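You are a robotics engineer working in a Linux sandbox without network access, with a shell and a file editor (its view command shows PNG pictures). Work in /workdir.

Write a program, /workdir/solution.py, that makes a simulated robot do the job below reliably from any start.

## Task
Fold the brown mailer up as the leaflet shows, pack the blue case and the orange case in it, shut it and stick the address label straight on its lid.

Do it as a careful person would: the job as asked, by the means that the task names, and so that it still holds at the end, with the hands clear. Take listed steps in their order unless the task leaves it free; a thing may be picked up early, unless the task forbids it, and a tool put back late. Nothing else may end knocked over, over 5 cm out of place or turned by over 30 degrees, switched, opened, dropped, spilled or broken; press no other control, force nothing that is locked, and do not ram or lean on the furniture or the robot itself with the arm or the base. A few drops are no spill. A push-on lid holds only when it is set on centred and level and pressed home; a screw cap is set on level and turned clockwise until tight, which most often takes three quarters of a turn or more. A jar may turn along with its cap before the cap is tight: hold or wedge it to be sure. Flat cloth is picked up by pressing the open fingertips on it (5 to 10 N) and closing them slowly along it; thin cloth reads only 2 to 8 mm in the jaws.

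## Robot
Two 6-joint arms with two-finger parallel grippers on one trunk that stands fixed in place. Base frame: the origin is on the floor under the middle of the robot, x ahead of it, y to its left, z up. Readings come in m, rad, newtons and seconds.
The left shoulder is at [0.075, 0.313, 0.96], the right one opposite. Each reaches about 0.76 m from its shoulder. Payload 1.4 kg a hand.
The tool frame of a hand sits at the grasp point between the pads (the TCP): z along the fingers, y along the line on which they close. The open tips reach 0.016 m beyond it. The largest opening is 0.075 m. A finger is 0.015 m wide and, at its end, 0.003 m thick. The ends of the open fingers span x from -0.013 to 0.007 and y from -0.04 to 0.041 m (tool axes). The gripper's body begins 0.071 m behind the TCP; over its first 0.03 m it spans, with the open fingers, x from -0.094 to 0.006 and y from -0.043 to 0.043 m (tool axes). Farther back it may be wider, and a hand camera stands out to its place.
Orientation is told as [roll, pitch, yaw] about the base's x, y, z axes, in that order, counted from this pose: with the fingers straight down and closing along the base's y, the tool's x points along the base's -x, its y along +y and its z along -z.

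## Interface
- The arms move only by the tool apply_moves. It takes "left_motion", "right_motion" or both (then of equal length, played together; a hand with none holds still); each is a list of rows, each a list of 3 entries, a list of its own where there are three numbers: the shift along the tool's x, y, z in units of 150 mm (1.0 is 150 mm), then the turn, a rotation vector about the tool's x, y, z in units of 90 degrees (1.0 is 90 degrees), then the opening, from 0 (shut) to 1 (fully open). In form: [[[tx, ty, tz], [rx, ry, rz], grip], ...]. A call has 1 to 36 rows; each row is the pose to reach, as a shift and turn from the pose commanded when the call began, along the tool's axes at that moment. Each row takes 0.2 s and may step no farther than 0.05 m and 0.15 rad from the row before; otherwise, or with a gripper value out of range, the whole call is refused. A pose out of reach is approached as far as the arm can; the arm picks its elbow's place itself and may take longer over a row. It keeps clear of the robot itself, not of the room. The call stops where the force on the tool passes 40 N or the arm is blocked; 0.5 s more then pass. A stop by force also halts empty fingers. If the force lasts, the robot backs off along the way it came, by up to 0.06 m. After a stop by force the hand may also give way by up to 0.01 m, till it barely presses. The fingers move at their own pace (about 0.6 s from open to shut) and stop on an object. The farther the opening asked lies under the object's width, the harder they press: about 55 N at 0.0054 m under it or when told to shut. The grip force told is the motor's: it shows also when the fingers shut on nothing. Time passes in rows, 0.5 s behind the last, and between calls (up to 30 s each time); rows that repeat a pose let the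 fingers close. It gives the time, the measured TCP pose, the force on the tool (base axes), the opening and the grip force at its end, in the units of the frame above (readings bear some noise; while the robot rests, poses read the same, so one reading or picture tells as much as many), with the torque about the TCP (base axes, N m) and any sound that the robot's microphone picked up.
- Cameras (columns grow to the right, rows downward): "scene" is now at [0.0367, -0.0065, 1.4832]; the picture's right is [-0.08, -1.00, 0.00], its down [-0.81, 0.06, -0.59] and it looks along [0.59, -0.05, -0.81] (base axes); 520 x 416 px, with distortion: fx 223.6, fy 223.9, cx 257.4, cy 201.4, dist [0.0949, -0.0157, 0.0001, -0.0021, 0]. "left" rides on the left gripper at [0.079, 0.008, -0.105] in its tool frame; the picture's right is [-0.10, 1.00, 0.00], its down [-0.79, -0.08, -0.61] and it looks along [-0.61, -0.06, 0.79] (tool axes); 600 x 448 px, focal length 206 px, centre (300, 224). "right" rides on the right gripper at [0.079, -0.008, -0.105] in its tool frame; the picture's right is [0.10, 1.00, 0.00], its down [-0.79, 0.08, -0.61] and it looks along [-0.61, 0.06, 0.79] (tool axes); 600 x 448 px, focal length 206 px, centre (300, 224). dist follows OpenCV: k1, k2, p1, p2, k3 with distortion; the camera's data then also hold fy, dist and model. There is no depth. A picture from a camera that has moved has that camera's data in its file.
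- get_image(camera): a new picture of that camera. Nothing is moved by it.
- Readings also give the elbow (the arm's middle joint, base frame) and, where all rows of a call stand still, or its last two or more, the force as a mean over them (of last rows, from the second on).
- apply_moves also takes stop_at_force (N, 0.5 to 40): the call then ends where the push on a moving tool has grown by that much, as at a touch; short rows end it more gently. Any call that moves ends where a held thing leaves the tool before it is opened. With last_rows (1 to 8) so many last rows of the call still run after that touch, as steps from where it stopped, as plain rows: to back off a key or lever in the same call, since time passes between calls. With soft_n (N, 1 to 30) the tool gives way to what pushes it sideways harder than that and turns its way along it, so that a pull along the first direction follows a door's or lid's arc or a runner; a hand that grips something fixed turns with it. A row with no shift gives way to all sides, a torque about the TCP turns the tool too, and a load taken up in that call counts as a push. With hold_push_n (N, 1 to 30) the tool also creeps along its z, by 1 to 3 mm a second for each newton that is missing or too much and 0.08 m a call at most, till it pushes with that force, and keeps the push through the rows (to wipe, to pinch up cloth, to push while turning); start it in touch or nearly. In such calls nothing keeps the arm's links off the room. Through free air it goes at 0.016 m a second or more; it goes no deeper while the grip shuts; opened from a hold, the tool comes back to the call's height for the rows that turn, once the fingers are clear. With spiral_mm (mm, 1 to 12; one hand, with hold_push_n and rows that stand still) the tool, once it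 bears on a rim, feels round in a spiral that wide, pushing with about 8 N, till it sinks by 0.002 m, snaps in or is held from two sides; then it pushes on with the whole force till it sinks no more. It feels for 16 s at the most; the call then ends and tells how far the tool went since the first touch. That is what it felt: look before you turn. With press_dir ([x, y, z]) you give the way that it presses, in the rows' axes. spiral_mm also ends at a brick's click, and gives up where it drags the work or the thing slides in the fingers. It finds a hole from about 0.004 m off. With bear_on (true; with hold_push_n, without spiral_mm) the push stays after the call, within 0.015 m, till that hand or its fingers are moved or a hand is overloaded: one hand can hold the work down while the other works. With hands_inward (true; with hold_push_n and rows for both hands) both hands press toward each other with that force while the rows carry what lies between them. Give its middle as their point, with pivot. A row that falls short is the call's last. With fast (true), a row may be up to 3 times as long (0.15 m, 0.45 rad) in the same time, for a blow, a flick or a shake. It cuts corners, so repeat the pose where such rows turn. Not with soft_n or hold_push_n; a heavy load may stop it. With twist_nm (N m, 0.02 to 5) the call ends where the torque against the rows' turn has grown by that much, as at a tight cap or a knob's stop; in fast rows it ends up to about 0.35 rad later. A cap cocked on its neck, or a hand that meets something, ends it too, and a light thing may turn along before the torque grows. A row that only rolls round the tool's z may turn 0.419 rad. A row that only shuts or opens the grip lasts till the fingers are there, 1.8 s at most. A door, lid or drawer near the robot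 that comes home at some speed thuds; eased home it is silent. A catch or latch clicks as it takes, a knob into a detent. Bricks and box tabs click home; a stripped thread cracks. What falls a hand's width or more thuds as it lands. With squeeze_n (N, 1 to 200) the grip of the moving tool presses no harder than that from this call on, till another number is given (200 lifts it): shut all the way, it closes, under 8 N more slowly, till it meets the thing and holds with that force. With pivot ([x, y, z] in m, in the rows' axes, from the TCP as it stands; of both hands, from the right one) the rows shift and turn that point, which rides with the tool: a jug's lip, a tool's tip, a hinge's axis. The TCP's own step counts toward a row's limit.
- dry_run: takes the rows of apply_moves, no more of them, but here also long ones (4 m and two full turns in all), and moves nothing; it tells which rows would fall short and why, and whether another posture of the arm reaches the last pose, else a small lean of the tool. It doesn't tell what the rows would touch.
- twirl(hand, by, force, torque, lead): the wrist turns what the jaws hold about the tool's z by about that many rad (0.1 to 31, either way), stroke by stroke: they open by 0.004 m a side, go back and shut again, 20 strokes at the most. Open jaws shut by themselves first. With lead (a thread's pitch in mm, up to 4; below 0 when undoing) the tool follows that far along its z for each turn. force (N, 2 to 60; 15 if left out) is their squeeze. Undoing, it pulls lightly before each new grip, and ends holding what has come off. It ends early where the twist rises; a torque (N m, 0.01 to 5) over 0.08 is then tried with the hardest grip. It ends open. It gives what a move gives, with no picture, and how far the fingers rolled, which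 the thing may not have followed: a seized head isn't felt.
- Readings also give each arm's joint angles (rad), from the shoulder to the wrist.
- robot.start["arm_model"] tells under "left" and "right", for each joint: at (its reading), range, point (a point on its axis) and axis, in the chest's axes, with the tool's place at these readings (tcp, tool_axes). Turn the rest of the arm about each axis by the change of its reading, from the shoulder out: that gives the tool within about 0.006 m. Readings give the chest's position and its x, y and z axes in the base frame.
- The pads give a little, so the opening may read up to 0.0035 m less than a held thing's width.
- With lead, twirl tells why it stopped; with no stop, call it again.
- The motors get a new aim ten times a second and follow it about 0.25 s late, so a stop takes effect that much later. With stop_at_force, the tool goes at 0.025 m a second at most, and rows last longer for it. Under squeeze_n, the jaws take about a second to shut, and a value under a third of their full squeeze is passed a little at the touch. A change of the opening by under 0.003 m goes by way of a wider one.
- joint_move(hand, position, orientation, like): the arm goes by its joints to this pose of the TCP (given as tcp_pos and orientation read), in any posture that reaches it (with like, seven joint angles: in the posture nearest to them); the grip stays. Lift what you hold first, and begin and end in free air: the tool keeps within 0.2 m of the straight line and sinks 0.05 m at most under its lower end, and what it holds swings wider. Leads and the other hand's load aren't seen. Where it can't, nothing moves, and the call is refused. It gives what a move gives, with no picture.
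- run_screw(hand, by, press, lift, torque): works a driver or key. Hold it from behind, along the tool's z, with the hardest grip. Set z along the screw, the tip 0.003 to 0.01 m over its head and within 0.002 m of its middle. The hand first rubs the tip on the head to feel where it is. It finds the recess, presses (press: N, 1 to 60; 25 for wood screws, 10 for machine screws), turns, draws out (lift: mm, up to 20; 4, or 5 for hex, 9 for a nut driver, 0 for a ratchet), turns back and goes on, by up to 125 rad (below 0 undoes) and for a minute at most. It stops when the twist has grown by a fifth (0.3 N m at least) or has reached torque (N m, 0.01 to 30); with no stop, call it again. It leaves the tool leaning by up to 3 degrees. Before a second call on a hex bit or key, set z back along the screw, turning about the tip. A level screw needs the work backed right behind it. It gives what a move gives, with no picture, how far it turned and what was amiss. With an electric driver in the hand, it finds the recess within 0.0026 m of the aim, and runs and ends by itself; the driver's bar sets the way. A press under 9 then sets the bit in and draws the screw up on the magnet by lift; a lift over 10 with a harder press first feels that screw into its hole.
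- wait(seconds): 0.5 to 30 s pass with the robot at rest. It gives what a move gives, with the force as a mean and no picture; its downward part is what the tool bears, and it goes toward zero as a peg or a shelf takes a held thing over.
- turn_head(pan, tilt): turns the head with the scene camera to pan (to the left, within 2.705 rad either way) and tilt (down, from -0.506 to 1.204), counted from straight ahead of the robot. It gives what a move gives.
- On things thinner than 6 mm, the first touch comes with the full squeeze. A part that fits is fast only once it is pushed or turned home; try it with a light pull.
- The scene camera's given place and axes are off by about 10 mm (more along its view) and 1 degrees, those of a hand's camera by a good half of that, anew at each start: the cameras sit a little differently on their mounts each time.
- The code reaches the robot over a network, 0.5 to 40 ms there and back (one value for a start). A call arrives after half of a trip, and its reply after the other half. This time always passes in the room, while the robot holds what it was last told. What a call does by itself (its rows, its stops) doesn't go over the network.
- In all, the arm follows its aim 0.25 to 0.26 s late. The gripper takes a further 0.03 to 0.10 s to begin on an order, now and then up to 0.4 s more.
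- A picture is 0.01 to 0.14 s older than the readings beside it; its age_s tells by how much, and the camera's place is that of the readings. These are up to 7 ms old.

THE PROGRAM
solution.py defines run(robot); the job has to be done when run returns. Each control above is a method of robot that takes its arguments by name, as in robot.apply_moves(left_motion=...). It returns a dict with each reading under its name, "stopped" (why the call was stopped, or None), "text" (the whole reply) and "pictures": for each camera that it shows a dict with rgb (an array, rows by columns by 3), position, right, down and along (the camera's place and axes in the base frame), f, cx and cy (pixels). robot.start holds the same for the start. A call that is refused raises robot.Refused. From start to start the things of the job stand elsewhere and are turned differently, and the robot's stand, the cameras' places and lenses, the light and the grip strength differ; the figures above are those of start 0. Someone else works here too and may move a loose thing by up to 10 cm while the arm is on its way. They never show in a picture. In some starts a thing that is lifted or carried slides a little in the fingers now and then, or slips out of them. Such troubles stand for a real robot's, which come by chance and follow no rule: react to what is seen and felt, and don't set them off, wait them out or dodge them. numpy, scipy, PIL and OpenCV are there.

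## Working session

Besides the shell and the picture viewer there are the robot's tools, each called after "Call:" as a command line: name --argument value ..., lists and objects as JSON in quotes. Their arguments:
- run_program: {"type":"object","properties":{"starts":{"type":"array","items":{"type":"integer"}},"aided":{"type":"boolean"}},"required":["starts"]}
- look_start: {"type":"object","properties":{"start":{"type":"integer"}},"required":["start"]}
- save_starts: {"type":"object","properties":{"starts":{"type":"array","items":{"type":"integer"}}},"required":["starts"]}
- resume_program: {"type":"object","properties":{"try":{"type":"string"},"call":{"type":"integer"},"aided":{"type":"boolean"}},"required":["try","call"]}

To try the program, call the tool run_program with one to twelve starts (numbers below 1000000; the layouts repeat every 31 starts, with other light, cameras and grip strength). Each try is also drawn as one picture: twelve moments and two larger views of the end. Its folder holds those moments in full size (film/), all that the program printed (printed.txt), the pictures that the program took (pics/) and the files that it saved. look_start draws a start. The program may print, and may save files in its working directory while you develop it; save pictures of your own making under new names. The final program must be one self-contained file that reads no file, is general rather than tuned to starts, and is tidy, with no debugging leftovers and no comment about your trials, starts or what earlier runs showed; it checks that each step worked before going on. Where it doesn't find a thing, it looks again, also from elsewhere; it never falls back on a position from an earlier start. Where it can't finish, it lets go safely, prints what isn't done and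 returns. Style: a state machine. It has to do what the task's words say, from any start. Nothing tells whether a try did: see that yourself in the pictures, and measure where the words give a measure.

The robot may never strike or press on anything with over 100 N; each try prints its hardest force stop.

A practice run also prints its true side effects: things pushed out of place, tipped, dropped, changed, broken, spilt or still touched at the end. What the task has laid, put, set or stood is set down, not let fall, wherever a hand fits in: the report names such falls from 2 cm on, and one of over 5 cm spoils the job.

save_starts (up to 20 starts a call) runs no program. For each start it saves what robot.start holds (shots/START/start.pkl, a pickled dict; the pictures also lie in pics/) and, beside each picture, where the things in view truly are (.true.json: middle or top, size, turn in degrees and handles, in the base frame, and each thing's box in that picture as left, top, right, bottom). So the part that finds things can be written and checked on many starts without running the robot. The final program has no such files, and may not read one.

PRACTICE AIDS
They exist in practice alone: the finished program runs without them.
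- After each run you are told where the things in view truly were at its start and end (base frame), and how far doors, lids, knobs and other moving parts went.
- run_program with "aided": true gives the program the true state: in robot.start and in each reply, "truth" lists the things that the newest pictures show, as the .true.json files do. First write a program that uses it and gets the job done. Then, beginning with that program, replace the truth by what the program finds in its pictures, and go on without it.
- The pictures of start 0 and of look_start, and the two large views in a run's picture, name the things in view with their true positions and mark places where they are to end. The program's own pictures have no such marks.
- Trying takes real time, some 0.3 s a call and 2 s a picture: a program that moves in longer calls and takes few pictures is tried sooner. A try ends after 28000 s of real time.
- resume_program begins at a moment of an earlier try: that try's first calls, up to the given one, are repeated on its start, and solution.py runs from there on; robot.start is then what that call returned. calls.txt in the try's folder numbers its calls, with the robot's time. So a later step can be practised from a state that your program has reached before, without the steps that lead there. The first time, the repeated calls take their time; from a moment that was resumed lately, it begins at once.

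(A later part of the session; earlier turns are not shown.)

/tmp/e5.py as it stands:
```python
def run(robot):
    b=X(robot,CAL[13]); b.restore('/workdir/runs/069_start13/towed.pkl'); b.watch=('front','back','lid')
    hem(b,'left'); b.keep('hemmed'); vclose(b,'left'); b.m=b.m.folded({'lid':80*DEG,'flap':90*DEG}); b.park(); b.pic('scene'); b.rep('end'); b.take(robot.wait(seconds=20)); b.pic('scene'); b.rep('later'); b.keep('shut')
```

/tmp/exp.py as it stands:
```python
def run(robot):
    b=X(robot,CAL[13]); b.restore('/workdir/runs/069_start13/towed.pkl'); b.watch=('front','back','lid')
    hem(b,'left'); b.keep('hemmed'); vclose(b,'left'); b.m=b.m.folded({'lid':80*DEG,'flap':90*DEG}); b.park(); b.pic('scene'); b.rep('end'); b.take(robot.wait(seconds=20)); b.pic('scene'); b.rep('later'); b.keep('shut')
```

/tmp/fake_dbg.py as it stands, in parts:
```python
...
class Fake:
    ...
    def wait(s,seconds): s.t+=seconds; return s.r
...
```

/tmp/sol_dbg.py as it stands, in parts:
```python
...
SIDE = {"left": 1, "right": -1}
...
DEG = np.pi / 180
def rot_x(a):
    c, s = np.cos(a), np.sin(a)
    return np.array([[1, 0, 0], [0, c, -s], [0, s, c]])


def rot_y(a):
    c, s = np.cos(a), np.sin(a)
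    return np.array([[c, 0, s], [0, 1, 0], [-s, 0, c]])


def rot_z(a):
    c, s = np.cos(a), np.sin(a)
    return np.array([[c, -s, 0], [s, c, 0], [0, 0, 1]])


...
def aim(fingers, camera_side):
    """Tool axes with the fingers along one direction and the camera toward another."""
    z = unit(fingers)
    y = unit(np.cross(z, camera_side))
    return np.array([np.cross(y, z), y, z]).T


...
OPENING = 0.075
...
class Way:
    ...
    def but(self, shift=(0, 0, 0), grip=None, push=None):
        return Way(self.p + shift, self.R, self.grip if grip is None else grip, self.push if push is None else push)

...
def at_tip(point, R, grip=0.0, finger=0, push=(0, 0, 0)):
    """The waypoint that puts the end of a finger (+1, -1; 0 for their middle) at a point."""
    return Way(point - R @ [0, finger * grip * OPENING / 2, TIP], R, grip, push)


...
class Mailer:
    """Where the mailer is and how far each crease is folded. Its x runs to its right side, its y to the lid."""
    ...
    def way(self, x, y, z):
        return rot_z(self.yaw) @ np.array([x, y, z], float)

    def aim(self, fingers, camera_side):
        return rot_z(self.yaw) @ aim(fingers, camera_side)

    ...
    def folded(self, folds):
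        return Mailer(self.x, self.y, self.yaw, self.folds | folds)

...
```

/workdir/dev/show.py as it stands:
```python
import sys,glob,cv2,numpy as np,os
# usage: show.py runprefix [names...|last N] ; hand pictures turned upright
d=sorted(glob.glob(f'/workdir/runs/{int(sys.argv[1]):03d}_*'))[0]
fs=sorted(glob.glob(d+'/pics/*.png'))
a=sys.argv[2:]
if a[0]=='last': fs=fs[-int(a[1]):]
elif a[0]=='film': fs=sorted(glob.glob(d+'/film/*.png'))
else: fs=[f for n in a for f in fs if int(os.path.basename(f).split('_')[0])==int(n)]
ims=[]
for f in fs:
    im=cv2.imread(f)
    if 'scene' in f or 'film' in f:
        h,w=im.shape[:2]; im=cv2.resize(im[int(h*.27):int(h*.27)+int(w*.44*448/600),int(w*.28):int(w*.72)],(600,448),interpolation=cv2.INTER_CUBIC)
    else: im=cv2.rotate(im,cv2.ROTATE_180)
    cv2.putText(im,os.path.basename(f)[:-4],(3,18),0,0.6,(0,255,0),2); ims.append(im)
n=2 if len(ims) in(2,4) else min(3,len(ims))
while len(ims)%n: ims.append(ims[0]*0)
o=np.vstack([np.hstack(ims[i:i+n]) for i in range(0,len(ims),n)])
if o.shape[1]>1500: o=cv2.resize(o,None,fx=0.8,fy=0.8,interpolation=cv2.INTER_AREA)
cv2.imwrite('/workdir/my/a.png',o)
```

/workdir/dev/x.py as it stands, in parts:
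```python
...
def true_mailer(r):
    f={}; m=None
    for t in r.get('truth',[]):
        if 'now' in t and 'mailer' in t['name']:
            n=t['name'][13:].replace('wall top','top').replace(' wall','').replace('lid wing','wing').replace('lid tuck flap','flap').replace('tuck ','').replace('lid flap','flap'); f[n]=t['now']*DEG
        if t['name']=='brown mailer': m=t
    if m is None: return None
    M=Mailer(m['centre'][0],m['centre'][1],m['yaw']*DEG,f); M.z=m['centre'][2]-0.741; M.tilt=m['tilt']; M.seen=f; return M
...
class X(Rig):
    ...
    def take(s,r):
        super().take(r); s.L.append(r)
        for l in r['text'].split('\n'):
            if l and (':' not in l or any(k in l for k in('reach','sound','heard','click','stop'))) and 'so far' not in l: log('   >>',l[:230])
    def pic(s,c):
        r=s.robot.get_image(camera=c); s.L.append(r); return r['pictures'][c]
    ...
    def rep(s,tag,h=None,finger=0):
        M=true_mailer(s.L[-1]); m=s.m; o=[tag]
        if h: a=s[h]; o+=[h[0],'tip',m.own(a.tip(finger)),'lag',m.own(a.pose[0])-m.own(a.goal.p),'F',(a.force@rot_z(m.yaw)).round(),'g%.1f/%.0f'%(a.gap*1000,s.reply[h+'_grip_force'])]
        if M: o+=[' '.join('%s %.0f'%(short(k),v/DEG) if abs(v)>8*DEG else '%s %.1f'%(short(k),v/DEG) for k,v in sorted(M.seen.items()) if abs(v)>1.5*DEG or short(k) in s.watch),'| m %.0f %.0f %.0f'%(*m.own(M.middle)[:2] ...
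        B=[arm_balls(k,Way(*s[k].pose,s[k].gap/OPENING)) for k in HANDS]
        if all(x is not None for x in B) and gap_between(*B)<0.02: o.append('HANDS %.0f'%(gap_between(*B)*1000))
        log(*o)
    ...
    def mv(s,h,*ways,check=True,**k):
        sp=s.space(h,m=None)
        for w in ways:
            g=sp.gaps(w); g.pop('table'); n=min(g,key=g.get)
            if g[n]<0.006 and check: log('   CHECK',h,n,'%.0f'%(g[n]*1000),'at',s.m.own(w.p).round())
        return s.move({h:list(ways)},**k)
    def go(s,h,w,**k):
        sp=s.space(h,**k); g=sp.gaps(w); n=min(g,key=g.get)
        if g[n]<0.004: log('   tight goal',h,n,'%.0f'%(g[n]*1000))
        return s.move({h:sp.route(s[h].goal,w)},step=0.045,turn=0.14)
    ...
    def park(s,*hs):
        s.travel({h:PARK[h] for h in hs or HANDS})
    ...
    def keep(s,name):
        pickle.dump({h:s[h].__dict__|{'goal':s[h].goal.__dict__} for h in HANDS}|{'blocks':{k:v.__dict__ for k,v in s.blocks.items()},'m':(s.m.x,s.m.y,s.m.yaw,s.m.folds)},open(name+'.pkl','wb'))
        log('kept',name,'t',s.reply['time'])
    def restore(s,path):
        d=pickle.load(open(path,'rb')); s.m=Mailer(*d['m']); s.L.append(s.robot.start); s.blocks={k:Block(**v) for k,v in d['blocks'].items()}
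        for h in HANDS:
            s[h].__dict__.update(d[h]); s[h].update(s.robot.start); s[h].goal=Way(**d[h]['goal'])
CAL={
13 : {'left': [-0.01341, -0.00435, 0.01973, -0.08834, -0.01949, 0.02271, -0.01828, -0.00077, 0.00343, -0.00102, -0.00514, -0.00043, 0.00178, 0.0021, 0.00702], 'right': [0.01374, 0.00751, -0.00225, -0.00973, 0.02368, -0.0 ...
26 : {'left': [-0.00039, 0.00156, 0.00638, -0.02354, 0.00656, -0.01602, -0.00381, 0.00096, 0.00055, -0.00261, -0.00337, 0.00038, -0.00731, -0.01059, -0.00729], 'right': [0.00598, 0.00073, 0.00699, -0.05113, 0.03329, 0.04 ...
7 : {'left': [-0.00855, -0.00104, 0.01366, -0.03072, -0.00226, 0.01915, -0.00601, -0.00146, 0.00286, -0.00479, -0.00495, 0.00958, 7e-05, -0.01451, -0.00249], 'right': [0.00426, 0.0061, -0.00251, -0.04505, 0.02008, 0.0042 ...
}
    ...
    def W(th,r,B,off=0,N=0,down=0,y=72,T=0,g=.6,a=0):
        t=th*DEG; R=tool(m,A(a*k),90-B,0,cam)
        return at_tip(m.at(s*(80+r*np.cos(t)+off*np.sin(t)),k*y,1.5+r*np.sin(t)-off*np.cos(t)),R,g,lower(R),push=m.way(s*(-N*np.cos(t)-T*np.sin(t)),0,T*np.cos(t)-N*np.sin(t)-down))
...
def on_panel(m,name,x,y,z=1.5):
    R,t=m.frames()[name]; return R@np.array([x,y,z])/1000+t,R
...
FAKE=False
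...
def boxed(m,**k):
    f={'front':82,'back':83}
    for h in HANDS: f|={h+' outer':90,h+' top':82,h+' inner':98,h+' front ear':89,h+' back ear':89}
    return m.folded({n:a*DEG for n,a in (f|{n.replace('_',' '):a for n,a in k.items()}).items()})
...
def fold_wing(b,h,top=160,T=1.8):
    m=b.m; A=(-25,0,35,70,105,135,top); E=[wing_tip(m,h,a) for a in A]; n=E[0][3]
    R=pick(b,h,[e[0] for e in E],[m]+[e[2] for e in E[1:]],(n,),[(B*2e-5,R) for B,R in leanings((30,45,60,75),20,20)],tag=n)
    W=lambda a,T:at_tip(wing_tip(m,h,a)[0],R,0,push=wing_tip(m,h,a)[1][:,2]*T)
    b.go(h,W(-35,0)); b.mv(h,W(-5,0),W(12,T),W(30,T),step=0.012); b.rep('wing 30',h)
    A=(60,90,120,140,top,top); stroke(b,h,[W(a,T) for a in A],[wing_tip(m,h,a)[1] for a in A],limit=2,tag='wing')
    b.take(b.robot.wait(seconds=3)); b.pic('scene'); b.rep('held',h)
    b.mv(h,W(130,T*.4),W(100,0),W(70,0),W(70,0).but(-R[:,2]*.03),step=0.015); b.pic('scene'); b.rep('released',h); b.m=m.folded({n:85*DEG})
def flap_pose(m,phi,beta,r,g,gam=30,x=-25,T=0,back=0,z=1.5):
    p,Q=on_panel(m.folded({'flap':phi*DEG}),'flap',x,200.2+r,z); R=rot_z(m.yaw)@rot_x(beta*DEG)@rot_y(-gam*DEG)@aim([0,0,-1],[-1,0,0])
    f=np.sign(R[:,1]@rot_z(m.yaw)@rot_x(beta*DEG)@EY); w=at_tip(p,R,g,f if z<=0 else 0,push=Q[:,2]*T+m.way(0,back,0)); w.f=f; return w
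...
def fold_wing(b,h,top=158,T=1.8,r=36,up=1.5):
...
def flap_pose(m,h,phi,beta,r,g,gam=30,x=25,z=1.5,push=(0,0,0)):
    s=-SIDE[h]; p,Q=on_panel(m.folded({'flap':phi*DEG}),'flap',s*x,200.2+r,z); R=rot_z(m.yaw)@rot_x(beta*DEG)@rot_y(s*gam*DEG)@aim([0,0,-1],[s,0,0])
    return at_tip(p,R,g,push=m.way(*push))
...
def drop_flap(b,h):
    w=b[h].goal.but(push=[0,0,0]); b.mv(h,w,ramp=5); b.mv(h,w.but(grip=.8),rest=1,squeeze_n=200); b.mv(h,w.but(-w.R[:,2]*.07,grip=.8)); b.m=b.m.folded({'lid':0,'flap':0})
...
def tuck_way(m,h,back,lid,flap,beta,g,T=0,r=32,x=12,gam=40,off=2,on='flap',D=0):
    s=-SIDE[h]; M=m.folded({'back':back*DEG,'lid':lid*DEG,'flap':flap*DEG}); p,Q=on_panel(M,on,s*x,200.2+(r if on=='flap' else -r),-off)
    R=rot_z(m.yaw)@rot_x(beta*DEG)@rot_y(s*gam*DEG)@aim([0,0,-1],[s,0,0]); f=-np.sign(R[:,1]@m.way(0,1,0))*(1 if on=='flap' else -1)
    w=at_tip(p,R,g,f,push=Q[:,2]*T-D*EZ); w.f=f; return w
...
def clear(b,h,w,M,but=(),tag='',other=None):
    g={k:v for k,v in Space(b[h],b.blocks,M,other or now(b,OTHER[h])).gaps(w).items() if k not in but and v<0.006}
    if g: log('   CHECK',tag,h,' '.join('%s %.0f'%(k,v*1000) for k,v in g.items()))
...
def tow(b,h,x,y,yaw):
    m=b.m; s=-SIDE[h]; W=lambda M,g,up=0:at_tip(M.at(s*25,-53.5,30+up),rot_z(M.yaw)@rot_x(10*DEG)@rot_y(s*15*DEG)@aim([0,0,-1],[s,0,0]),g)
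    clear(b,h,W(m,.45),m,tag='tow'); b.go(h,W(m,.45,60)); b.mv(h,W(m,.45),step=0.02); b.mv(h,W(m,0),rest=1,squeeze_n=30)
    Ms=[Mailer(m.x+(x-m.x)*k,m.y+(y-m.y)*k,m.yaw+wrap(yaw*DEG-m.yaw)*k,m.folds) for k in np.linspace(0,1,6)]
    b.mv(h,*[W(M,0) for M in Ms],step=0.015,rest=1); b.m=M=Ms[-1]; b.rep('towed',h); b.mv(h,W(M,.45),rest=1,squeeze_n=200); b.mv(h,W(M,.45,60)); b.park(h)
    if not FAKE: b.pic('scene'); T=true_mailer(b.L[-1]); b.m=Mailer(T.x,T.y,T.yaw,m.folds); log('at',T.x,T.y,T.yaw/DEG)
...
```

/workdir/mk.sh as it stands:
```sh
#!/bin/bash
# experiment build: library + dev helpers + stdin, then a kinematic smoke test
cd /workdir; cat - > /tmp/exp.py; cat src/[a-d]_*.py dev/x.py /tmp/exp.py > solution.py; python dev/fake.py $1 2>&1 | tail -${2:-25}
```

Call:
resume_program --try "runs/069_start13" --call 286 --aided true

```text
start 13: the program ran to its end; ended at 602 s after 36 calls; force stops 0; side effects: none; picture: runs/070_start13/film.png
truly, at the start (base frame, m): brown mailer middle [0.431, -0.007, 0.741], turned -88.0 degrees; blue case middle [0.578, 0.268, 0.748], turned 11.0 degrees; brown mailer inside top [0.435, -0.006, 0.743], turned -88.0 degrees; orange case middle [0.593, 0.175, 0.748], turned 90.0 degrees; address label middle [0.512, -0.339, 0.815], turned -79.0 degrees; brown mailer right front ear middle [0.359, -0.11, 0.741], turned to -0.0 degrees (shut 90.0, open 0.0); brown mailer right outer wall middle [0.434, -0.118, 0.741], turned to -0.0 degrees (shut 90.0, open 0.0); brown mailer front wall middle [0.354, -0.009, 0.741], turned to 0.0 degrees (shut 90.0, open 0.0); brown mailer right wall top middle [0.435, -0.148, 0.741], turned to -0.0 degrees (shut 90.0, open 0.0); brown mailer left front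 ear middle [0.352, 0.092, 0.741], turned to -0.0 degrees (shut 90.0, open 0.0); brown mailer right inner wall middle [0.436, -0.178, 0.741], turned to -0.0 degrees (shut 90.0, open 0.0); brown mailer left inner wall middle [0.426, 0.165, 0.741], turned to -0.0 degrees (shut 90.0, open 0.0); brown mailer left wall top middle [0.427, 0.135, 0.741], turned to -0.0 degrees (shut 90.0, open 0.0); brown mailer left outer wall middle [0.428, 0.104, 0.741], turned to -0.0 degrees (shut 90.0, open 0.0); brown mailer right back ear middle [0.51, -0.106, 0.741], turned to 0.0 degrees (shut 90.0, open 0.0); brown mailer back wall middle [0.508, -0.004, 0.741], turned to -0.0 degrees (shut 90.0, open 0.0)
truly, at the end (base frame, m): brown mailer middle [0.333, 0.072, 0.741], turned -90.0 degrees; blue case middle [0.328, 0.104, 0.751], turned 88.0 degrees; brown mailer inside top [0.337, 0.072, 0.743], turned -90.0 degrees; orange case middle [0.327, 0.044, 0.751], turned 88.0 degrees; address label middle [0.512, -0.339, 0.815], turned -79.0 degrees; yellow lead middle [0.363, 0.462, 0.743]; green lead middle [0.445, 0.462, 0.743]; yellow plug middle [0.34, 0.588, 0.748], turned 4.0 degrees; yellow plug middle [0.386, 0.588, 0.748], turned 175.0 degrees; brown mailer left lid wing middle [0.358, 0.145, 0.843], turned to 85.2 degrees (shut 90.0, open 0.0); green plug middle [0.424, 0.588, 0.747], turned 179.0 degrees; brown mailer left wall top middle [0.333, 0.152, 0.797], turned to 79.9 degrees (shut 90.0, open 0.0); green plug middle [0.47, 0.588, 0.747], turned 11.0 degrees; brown mailer left outer wall middle [0.333, 0.155, 0.769], turned to 89.6 degrees (shut 90.0, open 0.0); brown mailer left front ear middle [0.301, 0.152, 0.77], turned to 89.8 degrees (shut 90.0, open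 0.0); label feeder middle [0.559, -0.33, 0.777], turned -79.0 degrees
truly, parts that move: brown mailer right front ear turns from 90 (shut) to 0 (open) degrees: -0 at the start, -0 to 89.4 on the way, 89.4 at the end; brown mailer right outer wall turns from 90 (shut) to 0 (open) degrees: -0 at the start, -0 to 89.4 on the way, 89.4 at the end; brown mailer front wall turns from 90 (shut) to 0 (open) degrees: 0 at the start, 0 to 81.8 on the way, 81.7 at the end; brown mailer right wall top turns from 90 (shut) to 0 (open) degrees: -0 at the start, -0 to 83.2 on the way, 83.2 at the end; brown mailer left front ear turns from 90 (shut) to 0 (open) degrees: -0 at the start, -0 to 89.8 on the way, 89.8 at the end; brown mailer right inner wall turns from 90 (shut) to 0 (open) degrees: -0 at the start, -0 to 96 on the way, 96 at the end; brown mailer left inner wall turns from 90 (shut) to 0 (open) degrees: -0 at the start, -0 to 99.2 on the way, 99.2 at the end; brown mailer left wall top turns from 90 (shut) to 0 (open) degrees: -0 at the start, -0 to 79.9 on the way, 79.9 at the end
```

```bash
cd /workdir && ./l | sed -E 's/ (l|r)(be|fe|i|o|t) [0-9]+//g'; python dev/show.py 70 last 6
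```

```text
hem (85, 8, 60.0) l tip [-12.3  21.2 170.1] lag [-0.5  1.5 -0.9] F [ 0. -0.  1.] g74.9/0 back 83 flap 57 lw 85 lid 13 rw 89 | m 0 0 0 
hem (88, 12, 80) l tip [-12.8   1.  153.9] lag [-0.9  1.2 -0.2] F [-0.  2.  3.] g75.0/0 back 86 flap 75 lw 85 lid 17 rw 89 | m 0 0 0 
hem (88, 12, 100) l tip [-13.5   1.8 142.9] lag [-1.7  1.   0.6] F [-0. -3.  2.] g59.6/0 back 86 flap 94 lw 85 lid 18 rw 89 | m 0 0 0 
hem (88, 10, 118) l tip [-12.5   7.2 133.6] lag [-0.7 -0.2 -0.2] F [ 0. -0.  3.] g41.7/0 back 86 flap 114 lw 85 lid 10 rw 89 | m 0 0 0 
hem (88, 10, 135) l tip [-11.6  14.9 131.1] lag [0.2 0.5 5.5] F [-1.  1.  4.] g26.8/2 back 86 flap 128 lw 85 lid 13 rw 89 | m 0 0 0 
hem (88, 10, 150) l tip [-11.8  27.  130.8] lag [-0.   5.  10.6] F [-1.  1.  2.] g18.5/4 back 86 flap 144 lw 85 lid 10 rw 89 | m 0 0 0 
hem (88, 10, 160) l tip [-10.9  34.4 129.6] lag [ 0.8  8.1 11.8] F [-0.  0.  2.] g14.8/3 back 86 flap 154 lw 85 lid 5.2 rw 89 | m -0 -2 1 
held l tip [-10.1  41.5 128.1] lag [ 1.6  7.8 10.1] F [-1.  0.  3.] g14.8/2 back 86 flap 155 lw 85 lid 5.5 rw 89 | m -0 -2 1 
hemmed l tip [-12.2   7.8 193.6] lag [-0.2 -0.6  0.8] F [-1.  0. -1.] g74.9/0 back 86 flap 93 front 82 lw 85 lid 5.3 rw 89 | m -0 -2 1 
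kept hemmed t 560.8
tuck (90, 18, 100) l tip [-12.   -3.2 138.9] lag [-0.1  6.6  3.8] F [-0.  1.  0.] g45.3/0 back 86 flap 103 lw 85 lid 11 rw 89 | m 0 0 0 
tuck (90, 30, 104) l tip [-10.2 -10.8 123.5] lag [ 1.7 12.6  4.9] F [-1. -1.  3.] g45.5/1 back 89 flap 116 front 82 lw 85 lid 13 rw 89 | m 0 0 0 
tuck (90, 42, 106) l tip [ -8.9 -12.3 107.2] lag [ 2.9 20.8  6.5] F [-1.  2.  2.] g44.7/1 back 91 flap 124 front 82 lw 85 lid 12 rw 89 | m 1 -3 0 
tuck (90, 53, 108) l tip [ -8.2 -12.7  95.2] lag [ 3.5 26.2 12.2] F [-0.  3.  2.] g45.0/2 back 91 flap 124 front 82 lw 85 lid 14 rw 89 | m 1 -3 0 
tuck (90, 63, 108) l tip [ -7.8 -21.2  79. ] lag [ 3.8 21.4 11.6] F [2. 2. 3.] g45.2/2 back 91 flap 116 front 82 lw 85 lid 14 rw 89 | m 1 -15 1 
tuck (90, 72, 104) l tip [ -7.1 -22.2  70.8] lag [ 4.2 22.9 17.7] F [-2.  1.  9.] g45.2/2 back 91 flap 115 front 82 lw 85 lid 20 rw 89 | m 1 -15 1 
kept tucked t 569.1
lid l tip [-8.   3.4 88.2] lag [ 4.  13.6  9.4] F [1. 2. 4.] g74.7/1 back 91 flap 98 front 82 lw 85 lid 18 rw 89 | m 1 -32 -2 
lid 82 l tip [-8.2  4.8 88. ] lag [ 3.9 16.9 15.8] F [-2. -3. 12.] g74.7/1 back 91 flap 98 front 82 lw 85 lid 19 rw 89 | m 1 -32 -2 
lid 90 l tip [-8.1 17.7 92.2] lag [ 4.9 30.7 26.1] F [-3. -4. 15.] g75.2/2 back 91 flap 102 front 82 lw 85 lid 14 rw 89 | m 1 -32 -2 
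lid 91 l tip [-11.   17.1  88. ] lag [ 2.  30.1 22.9] F [-3. -5. 20.] g75.2/2 back 91 flap 109 front 82 lw 85 lid 14 rw 89 | m 1 -32 -2 
kept pressed t 573.6
free l tip [-11.  -48.5 139.8] lag [1.  0.5 1.5] F [-1. -1. -1.] g74.5/0 back 91 flap 93 front 82 lw 85 lid 7.0 rw 89 | m -2 -55 -3 
end lw 85 | m -3 -54 -3 
later lw 85 | m -3 -54 -3 
kept shut t 601.8
322 601.8 s get_image
```

```bash
cd /workdir && cat >> dev/x.py <<'E'
def vee(m,h,back,lid,flap,beta,r=30,D=0,H=0,gam=35,x=12,slack=0):
    """front fingertip on the flap, rear fingertip on the lid"""
    s=-SIDE[h]; M=m.folded({'back':back*DEG,'lid':lid*DEG,'flap':flap*DEG}); p=on_panel(M,'flap',s*x,200.2+r,0)[0]; c,Q=on_panel(M,'lid',s*x,200.2,0)
    R=rot_z(m.yaw)@rot_x(beta*DEG)@rot_y(s*gam*DEG)@aim([0,0,-1],[s,0,0]); u=R[:,1]*np.sign(R[:,1]@m.way(0,1,0)); f=-np.sign(R[:,1]@u)
    gap=((c-p)@Q[:,2])/(u@Q[:,2])+slack
    w=at_tip(p,R,gap/OPENING,f,push=m.way(0,-H,-D)); w.f=f; return w
def hem(b,h):
    m=b.m; W=lambda *a,r=35,**k:tuck_way(m,h,*a,r=r,gam=35,**k); f0=m.folds['flap']/DEG; w=W(83,3,f0,8,1,off=25); f=w.f
    b.go(h,w); b.mv(h,W(83,3,f0,8,1,off=4),step=0.01)
    for st,be,g,T,D in (((85,8,f0+16),8,1,.8,1),((88,12,80),5,1,1.5,1.5),((88,12,100),0,.8,2,1.5),((88,10,118),0,.55,1.5,1.5)):
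        w=W(*st,be,g,T,D=D); b.mv(h,w,step=0.01)
    for st,be,D,H in (((88,10,135),0,1.5,0),((88,10,148),0,2,0),((90,20,148),8,3.5,1.2),((90,32,145),16,3.5,1),((90,45,132),20,3,.5),((90,56,118),20,3,0),((90,65,108),20,3,0),((90,73,102),20,3,0)):
        w=vee(m,h,*st,be,D=D,H=H,r=30 if st[1]<60 else 26); clear(b,h,w,None,tag='hem'); b.mv(h,w,step=0.01); b.rep('vee %s'%(st,),h,f); (st[1] in(45,73)) and b.pic('scene')
    b.keep('tucked'); W=lambda *a,**k:tuck_way(m,h,*a,gam=35,on='lid',r=35,**k)
    b.mv(h,W(90,75,98,20,.6,3),W(90,76,98,20,1,3),step=0.01); b.rep('lid',h,-f)
    for a,T in ((82,4),(90,5),(91,10)): b.mv(h,W(90,a,92,20,1,T),step=0.01,rest=1); b.rep('lid %d'%a,h,-f)
    b.pic('scene'); b.keep('pressed'); w=b[h].goal.but(push=[0,0,0]); b.mv(h,w,w.but([0,0,.09]),step=0.01); b.pic('scene'); b.rep('free',h)
E
sed -i "s/b.keep('hemmed'); vclose(b,'left'); //" /tmp/e5.py; ./mk.sh v 80 < /tmp/e5.py | cut -c1-110
```

```text
vee (88, 10, 135) l tip [-15.1  14.6 119.4] lag [-3. -4. -9.] F [-0.  0. -0.] g24.0/0  | m 0 0 0 
vee (88, 10, 148) l tip [-16.3  21.9 115.3] lag [-4.1 -2.4 -9.2] F [-0.  0. -0.] g18.9/0  | m 0 0 0 
vee (90, 20, 148) l tip [-20.3 -11.  102.9] lag [ -7.7 -19.  -14.8] F [-0.  0. -0.] g19.1/0  | m 0 0 0 
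vee (90, 32, 145) l tip [-21.5 -25.3  91.6] lag [ -8.9 -19.9 -16.5] F [-0.  0. -0.] g20.7/0  | m 0 0 0 
vee (90, 45, 132) l tip [-20.6 -37.6  81.1] lag [ -8.1 -15.5 -13.6] F [-0.  0. -0.] g27.4/0  | m 0 0 0 
vee (90, 56, 118) l tip [-21.2 -48.3  66.9] lag [ -8.6 -13.  -14. ] F [-0.  0. -0.] g35.5/0  | m 0 0 0 
vee (90, 65, 108) l tip [-22.1 -56.9  55.7] lag [ -9.4 -14.1 -16.3] F [-0.  0. -0.] g37.7/0  | m 0 0 0 
vee (90, 73, 102) l tip [-22.2 -61.   43.6] lag [ -9.6 -14.3 -16. ] F [-0.  0. -0.] g45.3/0  | m 0 0 0 
kept tucked t 0.0
lid l tip [-21.3 -25.   59.4] lag [ -9.1 -16.6 -12.6] F [-0.  0. -0.] g75.0/0  | m 0 0 0 
lid 82 l tip [-26.  -31.8  44.3] lag [-13.6 -21.7 -20.4] F [-0.  0. -0.] g75.0/0  | m 0 0 0 
lid 90 l tip [-29.  -33.2  34.2] lag [-16.3 -22.1 -21.9] F [-0.  0. -0.] g75.0/0  | m 0 0 0 
lid 91 l tip [-46.6 -54.5  13.5] lag [-33.1 -43.  -37.8] F [-0.  0. -0.] g75.0/0  | m 0 0 0 
kept pressed t 0.0
free l tip [ -9.5 -46.  140.7] lag [2.4 0.4 4.2] F [-0.  0. -0.] g75.0/0  | m 0 0 0 
end  | m 0 0 0 
later  | m 0 0 0 
kept shut t 0.0
fake time 47
```

Call:
resume_program --try "runs/069_start13" --call 286 --aided true

```text
start 13: the program ran to its end; ended at 594 s after 28 calls; force stops 0; side effects: none; picture: runs/071_start13/film.png
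truly, at the start (base frame, m): brown mailer middle [0.431, -0.007, 0.741], turned -88.0 degrees; blue case middle [0.578, 0.268, 0.748], turned 11.0 degrees; brown mailer inside top [0.435, -0.006, 0.743], turned -88.0 degrees; orange case middle [0.593, 0.175, 0.748], turned 90.0 degrees; address label middle [0.512, -0.339, 0.815], turned -79.0 degrees; brown mailer right front ear middle [0.359, -0.11, 0.741], turned to -0.0 degrees (shut 90.0, open 0.0); brown mailer right outer wall middle [0.434, -0.118, 0.741], turned to -0.0 degrees (shut 90.0, open 0.0); brown mailer front wall middle [0.354, -0.009, 0.741], turned to 0.0 degrees (shut 90.0, open 0.0); brown mailer right wall top middle [0.435, -0.148, 0.741], turned to -0.0 degrees (shut 90.0, open 0.0); brown mailer left front ear middle [0.352, 0.092, 0.741], turned to -0.0 degrees (shut 90.0, open 0.0); brown mailer right inner wall middle [0.436, -0.178, 0.741], turned to -0.0 degrees (shut 90.0, open 0.0); brown mailer left inner wall middle [0.426, 0.165, 0.741], turned to -0.0 degrees (shut 90.0, open 0.0); brown mailer left wall top middle [0.427, 0.135, 0.741], turned to -0.0 degrees (shut 90.0, open 0.0); brown mailer left outer wall middle [0.428, 0.104, 0.741], turned to -0.0 degrees (shut 90.0, open 0.0); brown mailer right back ear middle [0.51, -0.106, 0.741], turned to 0.0 degrees (shut 90.0, open 0.0); brown mailer back wall middle [0.508, -0.004, 0.741], turned to -0.0 degrees (shut 90.0, open 0.0)
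truly, at the end (base frame, m): brown mailer middle [0.354, 0.073, 0.741], turned -85.0 degrees; blue case middle [0.347, 0.104, 0.751], turned 94.0 degrees; brown mailer inside top [0.358, 0.073, 0.743], turned -85.0 degrees; orange case middle [0.352, 0.043, 0.751], turned 93.0 degrees; address label middle [0.512, -0.339, 0.815], turned -79.0 degrees; yellow lead middle [0.363, 0.462, 0.743]; green lead middle [0.445, 0.462, 0.743]; yellow plug middle [0.34, 0.588, 0.748], turned 4.0 degrees; yellow plug middle [0.386, 0.588, 0.748], turned 175.0 degrees; brown mailer left lid wing middle [0.365, 0.147, 0.838], turned to 85.3 degrees (shut 90.0, open 0.0); green plug middle [0.424, 0.588, 0.747], turned 179.0 degrees; brown mailer left wall top middle [0.347, 0.152, 0.797], turned to 79.9 degrees (shut 90.0, open 0.0); green plug middle [0.47, 0.588, 0.747], turned 11.0 degrees; brown mailer left outer wall middle [0.347, 0.156, 0.769], turned to 89.6 degrees (shut 90.0, open 0.0); label feeder middle [0.559, -0.33, 0.777], turned -79.0 degrees; brown mailer left front ear middle [0.315, 0.15, 0.77], turned to 89.8 degrees (shut 90.0, open 0.0)
truly, parts that move: brown mailer right front ear turns from 90 (shut) to 0 (open) degrees: -0 at the start, -0 to -0 on the way, -0 at the end; brown mailer right outer wall turns from 90 (shut) to 0 (open) degrees: -0 at the start, -0 to -0 on the way, -0 at the end; brown mailer front wall turns from 90 (shut) to 0 (open) degrees: 0 at the start, 0 to 81.7 on the way, 81.7 at the end; brown mailer right wall top turns from 90 (shut) to 0 (open) degrees: -0 at the start, -0 to 83.2 on the way, 83.2 at the end; brown mailer left front ear turns from 90 (shut) to 0 (open) degrees: -0 at the start, -0 to 89.8 on the way, 89.8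 at the end; brown mailer right inner wall turns from 90 (shut) to 0 (open) degrees: -0 at the start, -0 to -0 on the way, -0 at the end; brown mailer left inner wall turns from 90 (shut) to 0 (open) degrees: -0 at the start, -0 to 99.2 on the way, 99.2 at the end; brown mailer left wall top turns from 90 (shut) to 0 (open) degrees: -0 at the start, -0 to 79.9 on the way, 79.9 at the end
```

```bash
cd /workdir && ./l | sed -E 's/ (l|r)(be|fe|i|o|t) [0-9]+//g'; python dev/show.py 71 last 6
```

```text
vee (88, 10, 135) l tip [-12.4  16.3 133.6] lag [-0.5 -2.5  5.3] F [-2. -2.  5.] g24.0/3 back 87 flap 126 lw 85 lid 13 rw 89 | m 0 0 0 
   >> stopped in row 1 (left hand): the held thing left the tool; the commanded pose is now the measured one
vee (88, 10, 148) l tip [-13.1  26.9 134.2] lag [0. 0. 0.] F [0. 0. 1.] g19.5/2 back 87 flap 137 lw 85 lid 8 rw 89 | m 0 0 0 
vee (90, 20, 148) l tip [-12.6  10.6 124.9] lag [-0.7  1.3  7.4] F [-0.  1.  6.] g18.9/2 back 88 flap 141 lw 85 lid 19 rw 89 | m 0 0 0 
vee (90, 32, 145) l tip [-12.6  -5.6 109.3] lag [-0.6 -1.   1.6] F [0. 1. 4.] g21.6/2 back 91 flap 146 front 82 lw 85 lid 26 rw 89 | m -0 -2 1 
vee (90, 45, 132) l tip [-12.5 -16.4  98.4] lag [-0.6  4.9  4.4] F [-1.  3.  4.] g28.7/0 back 91 flap 140 front 82 lw 86 lid 32 rw 89 | m -0 -2 1 
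vee (90, 56, 118) l tip [-11.5 -22.2  88.9] lag [ 0.3 10.2  8.5] F [0. 1. 5.] g33.3/3 back 91 flap 138 front 82 lw 86 lid 36 rw 89 | m -0 -3 1 
vee (90, 65, 108) l tip [-10.3 -25.6  81.3] lag [ 1.4 14.1 10.1] F [-2. -0.  5.] g36.0/3 back 91 flap 138 front 82 lw 87 lid 40 rw 89 | m 1 -5 1 
vee (90, 73, 102) l tip [ -9.  -31.   68.6] lag [ 2.6 14.8 11.5] F [-0.  1.  6.] g49.0/3 back 91 flap 123 front 82 lw 87 lid 39 rw 89 | m 1 -5 1 
kept tucked t 561.6
lid l tip [-9.3  4.  85.9] lag [ 2.9 12.4  8.7] F [0. 2. 2.] g75.1/0 back 91 flap 82 front 82 lw 86 lid 34 rw 89 | m 3 -21 2 
lid 82 l tip [-9.6  4.6 82.6] lag [ 2.8 14.7 11.1] F [-0. -1.  7.] g75.1/0 back 91 flap 82 front 82 lw 86 lid 36 rw 89 | m 3 -21 2 
lid 90 l tip [-8.7  6.9 80.5] lag [ 3.9 18.  16.3] F [-1. -4. 12.] g75.1/0 back 91 flap 82 front 82 lw 87 lid 39 rw 89 | m 3 -19 0 
lid 91 l tip [-11.6   6.7  78.2] lag [ 1.  17.9 15.2] F [-3. -6. 16.] g75.1/0 back 91 flap 82 front 82 lw 87 lid 39 rw 89 | m 3 -19 0 
kept pressed t 565.9
free l tip [-12.8 -48.1 137.3] lag [-0.8 -1.8  0.8] F [-1.  1.  0.] g75.1/0 back 91 flap 82 front 82 lw 85 lid 20 rw 89 | m -0 -36 4 
end lw 85 | m -2 -35 3 
later lw 85 | m -2 -35 3 
kept shut t 594.0
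314 594.0 s get_image
```

```bash
cd /workdir && cat >> dev/x.py <<'E'
def hold_flap(b,h,lid=-1):
    m=b.m; w=flap_pose(m,h,max(10,m.folds['flap']/DEG),25,14,.8)
    b.go(h,w.but(-w.R[:,2]*.06)); b.mv(h,w,step=0.015); b.m=m=m.folded({'lid':lid*DEG,'flap':28*DEG})
    b.mv(h,flap_pose(m,h,28,20,12,0),rest=2,squeeze_n=40); b.mv(h,flap_pose(m,h,28,20,12,0,push=(0,0,-3))); b.rep('has flap',h)
def bend_flap(b,h):
    m=b.m.folded({'lid':8*DEG})
    for phi in (60,80,95): b.mv(h,flap_pose(m,h,phi,phi+1,12,0,push=(0,1,-3)),step=0.015); b.rep('flap %d'%phi,h)
    b.mv(h,flap_pose(m.folded({'lid':4*DEG}),h,50,46,12,0),step=0.02); drop_flap(b,h); b.m=b.m.folded({'flap':50*DEG,'lid':4*DEG}); b.pic('scene'); b.rep('bent',h)
def relocate(b):
    b.pic('scene'); T=true_mailer(b.L[-1])
    if not FAKE: b.m=Mailer(T.x,T.y,T.yaw,b.m.folds)
def hem(b,h,top=140):
    m=b.m; W=lambda *a,r=35,**k:tuck_way(m,h,*a,r=r,gam=35,**k); f0=m.folds['flap']/DEG; w=W(83,3,f0,8,1,off=25); f=w.f
    b.go(h,w); b.mv(h,W(83,3,f0,8,1,off=4),step=0.01)
    for st,be,g,T,D in (((85,8,f0+16),8,1,.8,1),((88,12,80),5,1,1.5,1.5),((88,12,100),0,.8,2,1.5),((88,10,118),0,.55,1.5,1.5)):
        w=W(*st,be,g,T,D=D); b.mv(h,w,step=0.01)
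    for st,be,D,H in (((88,10,135),0,1.5,0),((90,20,top),8,3.5,1.2),((90,32,top),16,3.5,1),((90,45,132),20,3,.5),((90,56,120),20,3,0),((90,65,110),20,3,0),((90,73,104),20,3,0)):
        w=vee(m,h,*st,be,D=D,H=H,r=30 if st[1]<60 else 26); clear(b,h,w,None,tag='hem'); b.mv(h,w,step=0.01); b.rep('vee %s'%(st,),h,f); (st[1] in(45,73)) and b.pic('scene')
    b.keep('tucked'); W=lambda *a,**k:tuck_way(m,h,*a,gam=35,on='lid',r=35,**k)
    b.mv(h,W(90,75,98,20,.6,3),W(90,76,98,20,1,3),step=0.01); b.rep('lid',h,-f)
    for a,T in ((82,4),(90,5),(91,10)): b.mv(h,W(90,a,92,20,1,T),step=0.01,rest=1); b.rep('lid %d'%a,h,-f)
    b.pic('scene'); b.keep('pressed'); w=b[h].goal.but(push=[0,0,0]); b.mv(h,w,w.but([0,0,.09]),step=0.01); b.pic('scene'); b.rep('free',h)
E
cat > /tmp/e5.py <<'E'
def run(robot):
    b=X(robot,CAL[13]); b.restore('/workdir/runs/063_start13/packed.pkl'); b.watch=('front','back','lid'); b.m=boxed(b.m); tow(b,'left',.39,.07,-90)
    hold_flap(b,'left'); fold_wing(b,'right',top=172,T=2.2); b.park('right'); drop_flap(b,'left'); b.park('left'); relocate(b); b.rep('one')
    hold_flap(b,'right'); fold_wing(b,'left',top=172,T=2.2); b.park('left'); b.pic('scene'); b.rep('two'); b.keep('wings'); bend_flap(b,'right'); b.park('right'); relocate(b); b.keep('bent')
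    hem(b,'left'); b.m=b.m.folded({'lid':80*DEG,'flap':90*DEG}); b.park(); b.pic('scene'); b.rep('end'); b.take(robot.wait(seconds=20)); b.pic('scene'); b.rep('later'); b.keep('shut')
E
./mk.sh v 80 < /tmp/e5.py | grep -v lag
```

```text
picked right wing right gap 3 (6, 'flap') own lean 75 az -10 cam -10
one  | m -52 50 4 
picked left wing left gap 5 (6, 'lid') own lean 45 az -170 cam 10
two  | m -52 50 4 
kept wings t 0.0
   CHECK right joints -82 at [ 33.  29. 149.]
kept bent t 0.0
kept tucked t 0.0
kept pressed t 0.0
end  | m -52 50 4 
later  | m -52 50 4 
kept shut t 0.0
fake time 137
```

```bash
cd /workdir && sed -i 's/for phi in (60,80,95): b.mv(h,flap_pose(m,h,phi,phi+1,12,0,push=(0,1,-3))/for phi in (55,70,82): b.mv(h,flap_pose(m,h,phi,phi+1,12,0,push=(0,1,-3))/' dev/x.py; ./mk.sh v 80 < /tmp/e5.py | grep -v lag | grep -i "check\|tight\|time"
```

```text
fake time 136
```

Call:
resume_program --try "runs/063_start13" --call 228 --aided true

```text
start 13: the program ran to its end; ended at 585 s after 85 calls; force stops 0; side effects: none; picture: runs/072_start13/film.png
truly, at the start (base frame, m): brown mailer middle [0.431, -0.007, 0.741], turned -88.0 degrees; blue case middle [0.578, 0.268, 0.748], turned 11.0 degrees; brown mailer inside top [0.435, -0.006, 0.743], turned -88.0 degrees; orange case middle [0.593, 0.175, 0.748], turned 90.0 degrees; address label middle [0.512, -0.339, 0.815], turned -79.0 degrees; brown mailer right front ear middle [0.359, -0.11, 0.741], turned to -0.0 degrees (shut 90.0, open 0.0); brown mailer right outer wall middle [0.434, -0.118, 0.741], turned to -0.0 degrees (shut 90.0, open 0.0); brown mailer front wall middle [0.354, -0.009, 0.741], turned to 0.0 degrees (shut 90.0, open 0.0); brown mailer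 right wall top middle [0.435, -0.148, 0.741], turned to -0.0 degrees (shut 90.0, open 0.0); brown mailer left front ear middle [0.352, 0.092, 0.741], turned to -0.0 degrees (shut 90.0, open 0.0); brown mailer right inner wall middle [0.436, -0.178, 0.741], turned to -0.0 degrees (shut 90.0, open 0.0); brown mailer left inner wall middle [0.426, 0.165, 0.741], turned to -0.0 degrees (shut 90.0, open 0.0); brown mailer left wall top middle [0.427, 0.135, 0.741], turned to -0.0 degrees (shut 90.0, open 0.0); brown mailer left outer wall middle [0.428, 0.104, 0.741], turned to -0.0 degrees (shut 90.0, open 0.0); brown mailer right back ear middle [0.51, -0.106, 0.741], turned to 0.0 degrees (shut 90.0, open 0.0); brown mailer back wall middle [0.508, -0.004, 0.741], turned to -0.0 degrees (shut 90.0, open 0.0)
truly, at the end (base frame, m): brown mailer middle [0.425, 0.068, 0.741], turned -94.0 degrees; blue case middle [0.419, 0.1, 0.751], turned 86.0 degrees; brown mailer inside top [0.429, 0.068, 0.743], turned -94.0 degrees; orange case middle [0.415, 0.041, 0.751], turned 86.0 degrees; address label middle [0.512, -0.339, 0.815], turned -79.0 degrees; yellow lead middle [0.363, 0.462, 0.743]; green lead middle [0.445, 0.462, 0.743]; yellow plug middle [0.34, 0.588, 0.748], turned 4.0 degrees; yellow plug middle [0.386, 0.588, 0.748], turned 175.0 degrees; green plug middle [0.424, 0.588, 0.747], turned 179.0 degrees; green plug middle [0.47, 0.588, 0.747], turned 11.0 degrees; label feeder middle [0.559, -0.33, 0.777], turned -79.0 degrees; brown mailer left wall top middle [0.43, 0.148, 0.797], turned to 79.9 degrees (shut 90.0, open 0.0); brown mailer left lid wing middle [0.428, 0.137, 0.81], turned to 99.1 degrees (shut 90.0, open 0.0); brown mailer left front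 ear middle [0.398, 0.15, 0.77], turned to 89.6 degrees (shut 90.0, open 0.0); brown mailer left outer wall middle [0.431, 0.151, 0.769], turned to 89.6 degrees (shut 90.0, open 0.0)
truly, parts that move: brown mailer right front ear turns from 90 (shut) to 0 (open) degrees: -0 at the start, -0 to 89.8 on the way, 89.8 at the end; brown mailer right outer wall turns from 90 (shut) to 0 (open) degrees: -0 at the start, -0 to 89.4 on the way, 89.4 at the end; brown mailer front wall turns from 90 (shut) to 0 (open) degrees: 0 at the start, 0 to 82 on the way, 81.7 at the end; brown mailer right wall top turns from 90 (shut) to 0 (open) degrees: -0 at the start, -0 to 83.4 on the way, 83.2 at the end; brown mailer left front ear turns from 90 (shut) to 0 (open) degrees: -0 at the start, -0 to 89.6 on the way, 89.6 at the end; brown mailer right inner wall turns from 90 (shut) to 0 (open) degrees: -0 at the start, -0 to 96 on the way, 96 at the end; brown mailer left inner wall turns from 90 (shut) to 0 (open) degrees: -0 at the start, -0 to 99.2 on the way, 99.2 at the end; brown mailer left wall top turns from 90 (shut) to 0 (open) degrees: -0 at the start, -0 to 80 on the way, 79.9 at the end
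```

```bash
cd /workdir && ./l | sed -E 's/ (l|r)(be|fe|i|o|t) [0-9]+//g'; python dev/show.py 72 last 6
```

```text
towed l tip [-26.5 -55.2  28.6] lag [-1.5 -1.6 -1.4] F [-0.  1. -1.] g2.3/32 back 83 front 82 | m -2 -0 0 z1 t1
at 0.39 0.072 -90.0
has flap l tip [-24.2  63.1 160.7] lag [ 0.8 -2.  -1.5] F [0. 0. 5.] g1.9/42 back 83 flap 22 lid 4.9 | m -1 6 0 
picked right wing right gap 3 (6, 'flap') own lean 75 az -10 cam -10
wing 30 r tip [ 99.5  49.7 112.3] lag [-3.1 -3.3 -0.4] F [ 0.  4. -1.] g0.3/40 back 83 flap 21 lid 5.0 rw 27 | m -1 6 -1 
wing 60 r tip [ 94.1  41.9 112.6] lag [ 0.9  2.2 -1.9] F [1. 3. 0.] g0.3/40 back 83 flap 21 lid 5.0 rw 44 | m -1 6 -1 
wing 0 f[0.6 0.1 2.3] r tip [ 79.9  36.5 115.2] lag [ 1.8  4.  -0.3] F [ 2.  1. -1.] g0.3/40 back 83 flap 21 lid 5.0 rw 74 | m -1 6 -1 
wing 4 f[0.7 0.4 1.5] r tip [ 39.2  55.1 113.8] lag [-2.   1.4  1.2] F [ 2. -1.  0.] g0.3/40 back 83 flap 21 front 82 lid 5.1 rw 171 | m -2 7 0 
released r tip [116.6  30.4 121.6] lag [-0.6 -0.7 -1.1] F [ 0.  2. -1.] g0.3/40 back 83 flap 21 lid 5.1 rw 98 | m -2 7 0 
one | m 0 0 0 
has flap r tip [ 25.3  61.6 159.7] lag [ 0.2 -3.4 -2.4] F [0. 1. 5.] g2.2/51 back 83 flap 22 lid 3.6 rw 98 | m 1 2 1 
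picked left wing left gap 5 (6, 'lid') own lean 45 az -170 cam 10
wing 30 l tip [-98.5  52.  112.4] lag [ 4.1 -1.1 -0.4] F [-1.  4. -2.] g0.0/40 back 83 flap 22 lw 22 lid 3.9 rw 98 | m 1 2 1 
wing 60 l tip [-94.3  43.4 113.5] lag [-1.1  3.8 -1.1] F [-1.  2. -0.] g0.0/40 back 83 flap 22 lw 40 lid 4.0 rw 98 | m 1 2 1 
wing 0 f[-0.6  0.1  2.1] l tip [-78.9  35.6 115.8] lag [-0.8  3.3  0.2] F [-3.  3. -1.] g0.0/40 back 83 flap 22 lw 80 lid 4.0 rw 98 | m 1 2 1 
wing 4 f[-0.3  0.7  1.3] l tip [-41.2  53.5 112.7] lag [-0.1 -0.   0.1] F [ 0. -4.  1.] g0.0/40 back 83 flap 22 lw 172 lid 4.0 rw 98 | m 1 3 0 
released l tip [-108.4   33.9  137. ] lag [1.1 1.4 0.8] F [-0. -0. -1.] g0.0/40 back 83 flap 22 lw 99 lid 4.0 rw 98 | m 1 3 0 
two back 83 flap 22 lw 99 lid 4.1 rw 98 | m 1 3 0 
kept wings t 521.7
flap 55 r tip [ 25.5  43.4 157.2] lag [ 0.6 -1.1 -1.4] F [-1. -0.  3.] g2.1/52 back 83 flap 51 front 82 lw 99 lid 12 rw 98 | m 1 3 0 
flap 70 r tip [ 25.9  43.9 155.2] lag [ 0.9  0.8 -0.6] F [ 1. -0.  3.] g2.1/52 back 83 flap 68 front 82 lw 99 lid 10 rw 98 | m 1 3 0 
flap 82 r tip [ 25.9  42.2 153.4] lag [ 0.9 -0.4  0. ] F [ 0. -1.  4.] g2.1/52 back 83 flap 80 front 82 lw 99 lid 11 rw 98 | m 1 3 0 
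bent r tip [ 58.8   9.2 201.6] lag [-1.2  0.5 -0.5] F [-1.  2. -0.] g60.1/0 back 83 flap 38 front 82 lw 99 lid 1.2 rw 98 | m 1 2 0 
kept bent t 534.9
vee (88, 10, 135) l tip [-10.9   2.9 137.3] lag [  0.7 -15.1   8. ] F [-1. -4.  7.] g24.1/1 back 91 flap 68 front 82 lw 99 lid 31 rw 98 | m 3 19 -2 
vee (90, 20, 140) l tip [-13.1 -19.2 110.9] lag [ -1.  -22.9  -8.9] F [ 0. -0.  3.] g22.2/1 back 91 flap 52 front 82 lw 99 lid 53 rw 98 | m 3 23 -3 
vee (90, 32, 140) l tip [-13.8 -27.   97.7] lag [ -1.6 -18.9 -11.2] F [ 1. -1.  1.] g22.5/0 flap 50 front 82 lw 99 lid 61 rw 98 | m 3 23 -3 
vee (90, 45, 132) l tip [-13.6 -34.   86.8] lag [ -1.5 -11.8  -8. ] F [0. 0. 2.] g27.5/0 flap 46 front 82 lw 99 lid 67 rw 98 | m 3 25 -4 
vee (90, 56, 120) l tip [-14.8 -40.3  75.3] lag [-2.6 -6.3 -5.3] F [1. 1. 2.] g35.1/0 flap 46 front 82 lw 99 lid 72 rw 98 | m 3 25 -4 
vee (90, 65, 110) l tip [-16.4 -48.4  63.8] lag [-4.1 -6.8 -7.7] F [ 0. -0.  2.] g37.8/0 flap 41 front 82 lw 99 lid 77 rw 98 | m 3 24 -4 
vee (90, 73, 104) l tip [-17.4 -53.2  52.1] lag [-5.1 -8.  -7.2] F [ 0. -0.  2.] g44.7/0 flap 36 front 82 lw 99 lid 84 rw 98 | m 3 24 -4 
kept tucked t 552.6
lid l tip [-16.4 -11.2  70.3] lag [-4.2 -2.7 -3.7] F [0. 2. 1.] g74.8/1 flap 36 front 82 lw 99 lid 81 rw 98 | m 3 24 -4 
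lid 82 l tip [-16.6 -13.   64.1] lag [-4.2 -3.  -4.1] F [-1. -1.  5.] g74.8/1 flap 30 front 82 lw 99 lid 85 rw 98 | m 3 24 -4 
lid 90 l tip [-16.  -11.7  60.5] lag [-3.6 -0.5  0.3] F [-2. -3.  7.] g74.6/0 flap 12 front 82 lw 99 lid 87 rw 98 | m 4 25 -4 
lid 91 l tip [-17.8 -11.5  58.6] lag [-5.6 -0.3 -0.7] F [-2. -2. 11.] g74.9/1 flap 3.4 front 82 lw 99 lid 88 rw 98 | m 4 26 -4 
kept pressed t 556.9
free l tip [-10.4 -46.  138.2] lag [1.6 0.3 1.8] F [-1.  0. -0.] g74.8/0 flap 19 front 82 lw 99 lid 52 rw 98 | m 5 26 -4 
end lw 99 | m 5 26 -4 
later lw 99 | m 5 26 -4 
kept shut t 585.1
313 585.1 s get_image
```

```bash
cd /workdir && grep " 521.7" runs/072_start13/calls.txt; cat >> dev/x.py <<'E'
def bend_flap(b,h):
    m=b.m
    for lid,beta,D in ((-8,35,5),(-18,55,5),(-22,72,5),(-24,85,5)):
        M=m.folded({'lid':lid*DEG,'back':81*DEG}); b.mv(h,flap_pose(M,h,beta+9-lid,beta,12,0,push=(0,.5,-D)),step=0.015); b.rep('flap %d'%beta,h)
    b.mv(h,flap_pose(m.folded({'lid':-3*DEG}),h,65,55,12,0),step=0.02); drop_flap(b,h); b.m=b.m.folded({'flap':62*DEG,'lid':0}); b.pic('scene'); b.rep('bent',h)
def hem(b,h,top=140):
    m=b.m; W=lambda *a,r=37,**k:tuck_way(m,h,*a,r=r,gam=35,**k); f0=m.folds['flap']/DEG; w=W(83,0,f0,5,1,off=25); f=w.f
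    b.go(h,w); b.mv(h,W(83,0,f0,5,1,off=4),step=0.01)
    for st,be,g,T,D in (((83,5,f0+16),5,1,.3,1.5),((83,8,95),0,.9,1,2),((83,8,112),0,.65,1.3,2)):
        w=W(*st,be,g,T,D=D); b.mv(h,w,step=0.01); b.rep('hem %s'%(st,),h,f)
    for st,be,D,H in (((84,8,130),0,2,0),((85,10,top),0,2,0),((90,20,top),8,3,.5),((90,32,top),16,3,.5),((90,45,132),20,2.5,0),((90,56,120),20,2.5,0),((90,65,110),20,2.5,0),((90,73,104),20,2.5,0)):
        w=vee(m,h,*st,be,D=D,H=H,r=32 if st[1]<60 else 26); clear(b,h,w,None,tag='hem'); b.mv(h,w,step=0.01); b.rep('vee %s'%(st,),h,f); (st[1] in(45,73)) and b.pic('scene')
    b.keep('tucked'); W=lambda *a,**k:tuck_way(m,h,*a,gam=35,on='lid',r=35,**k)
    b.mv(h,W(90,75,98,20,.6,3),W(90,76,98,20,1,3),step=0.01); b.rep('lid',h,-f)
    for a,T in ((82,4),(90,5),(91,10)): b.mv(h,W(90,a,92,20,1,T),step=0.01,rest=1); b.rep('lid %d'%a,h,-f)
    b.pic('scene'); b.keep('pressed'); w=b[h].goal.but(push=[0,0,0]); b.mv(h,w,w.but([0,0,.09]),step=0.01); b.pic('scene'); b.rep('free',h)
E
cat > /tmp/e5.py <<'E'
def run(robot):
    b=X(robot,CAL[13]); b.restore('/workdir/runs/072_start13/wings.pkl'); b.watch=('front','back','lid')
    bend_flap(b,'right'); b.park('right'); relocate(b); b.keep('bent')
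    hem(b,'left'); b.m=b.m.folded({'lid':80*DEG,'flap':90*DEG}); b.park(); b.pic('scene'); b.rep('end'); b.take(robot.wait(seconds=20)); b.pic('scene'); b.rep('later'); b.keep('shut')
E
./mk.sh v 80 < /tmp/e5.py | grep -v lag
```

```text
275 521.7 s apply_moves
276 521.7 s get_image
kept bent t 0.0
kept tucked t 0.0
kept pressed t 0.0
end  | m 0 0 0 
later  | m 0 0 0 
kept shut t 0.0
fake time 59
```

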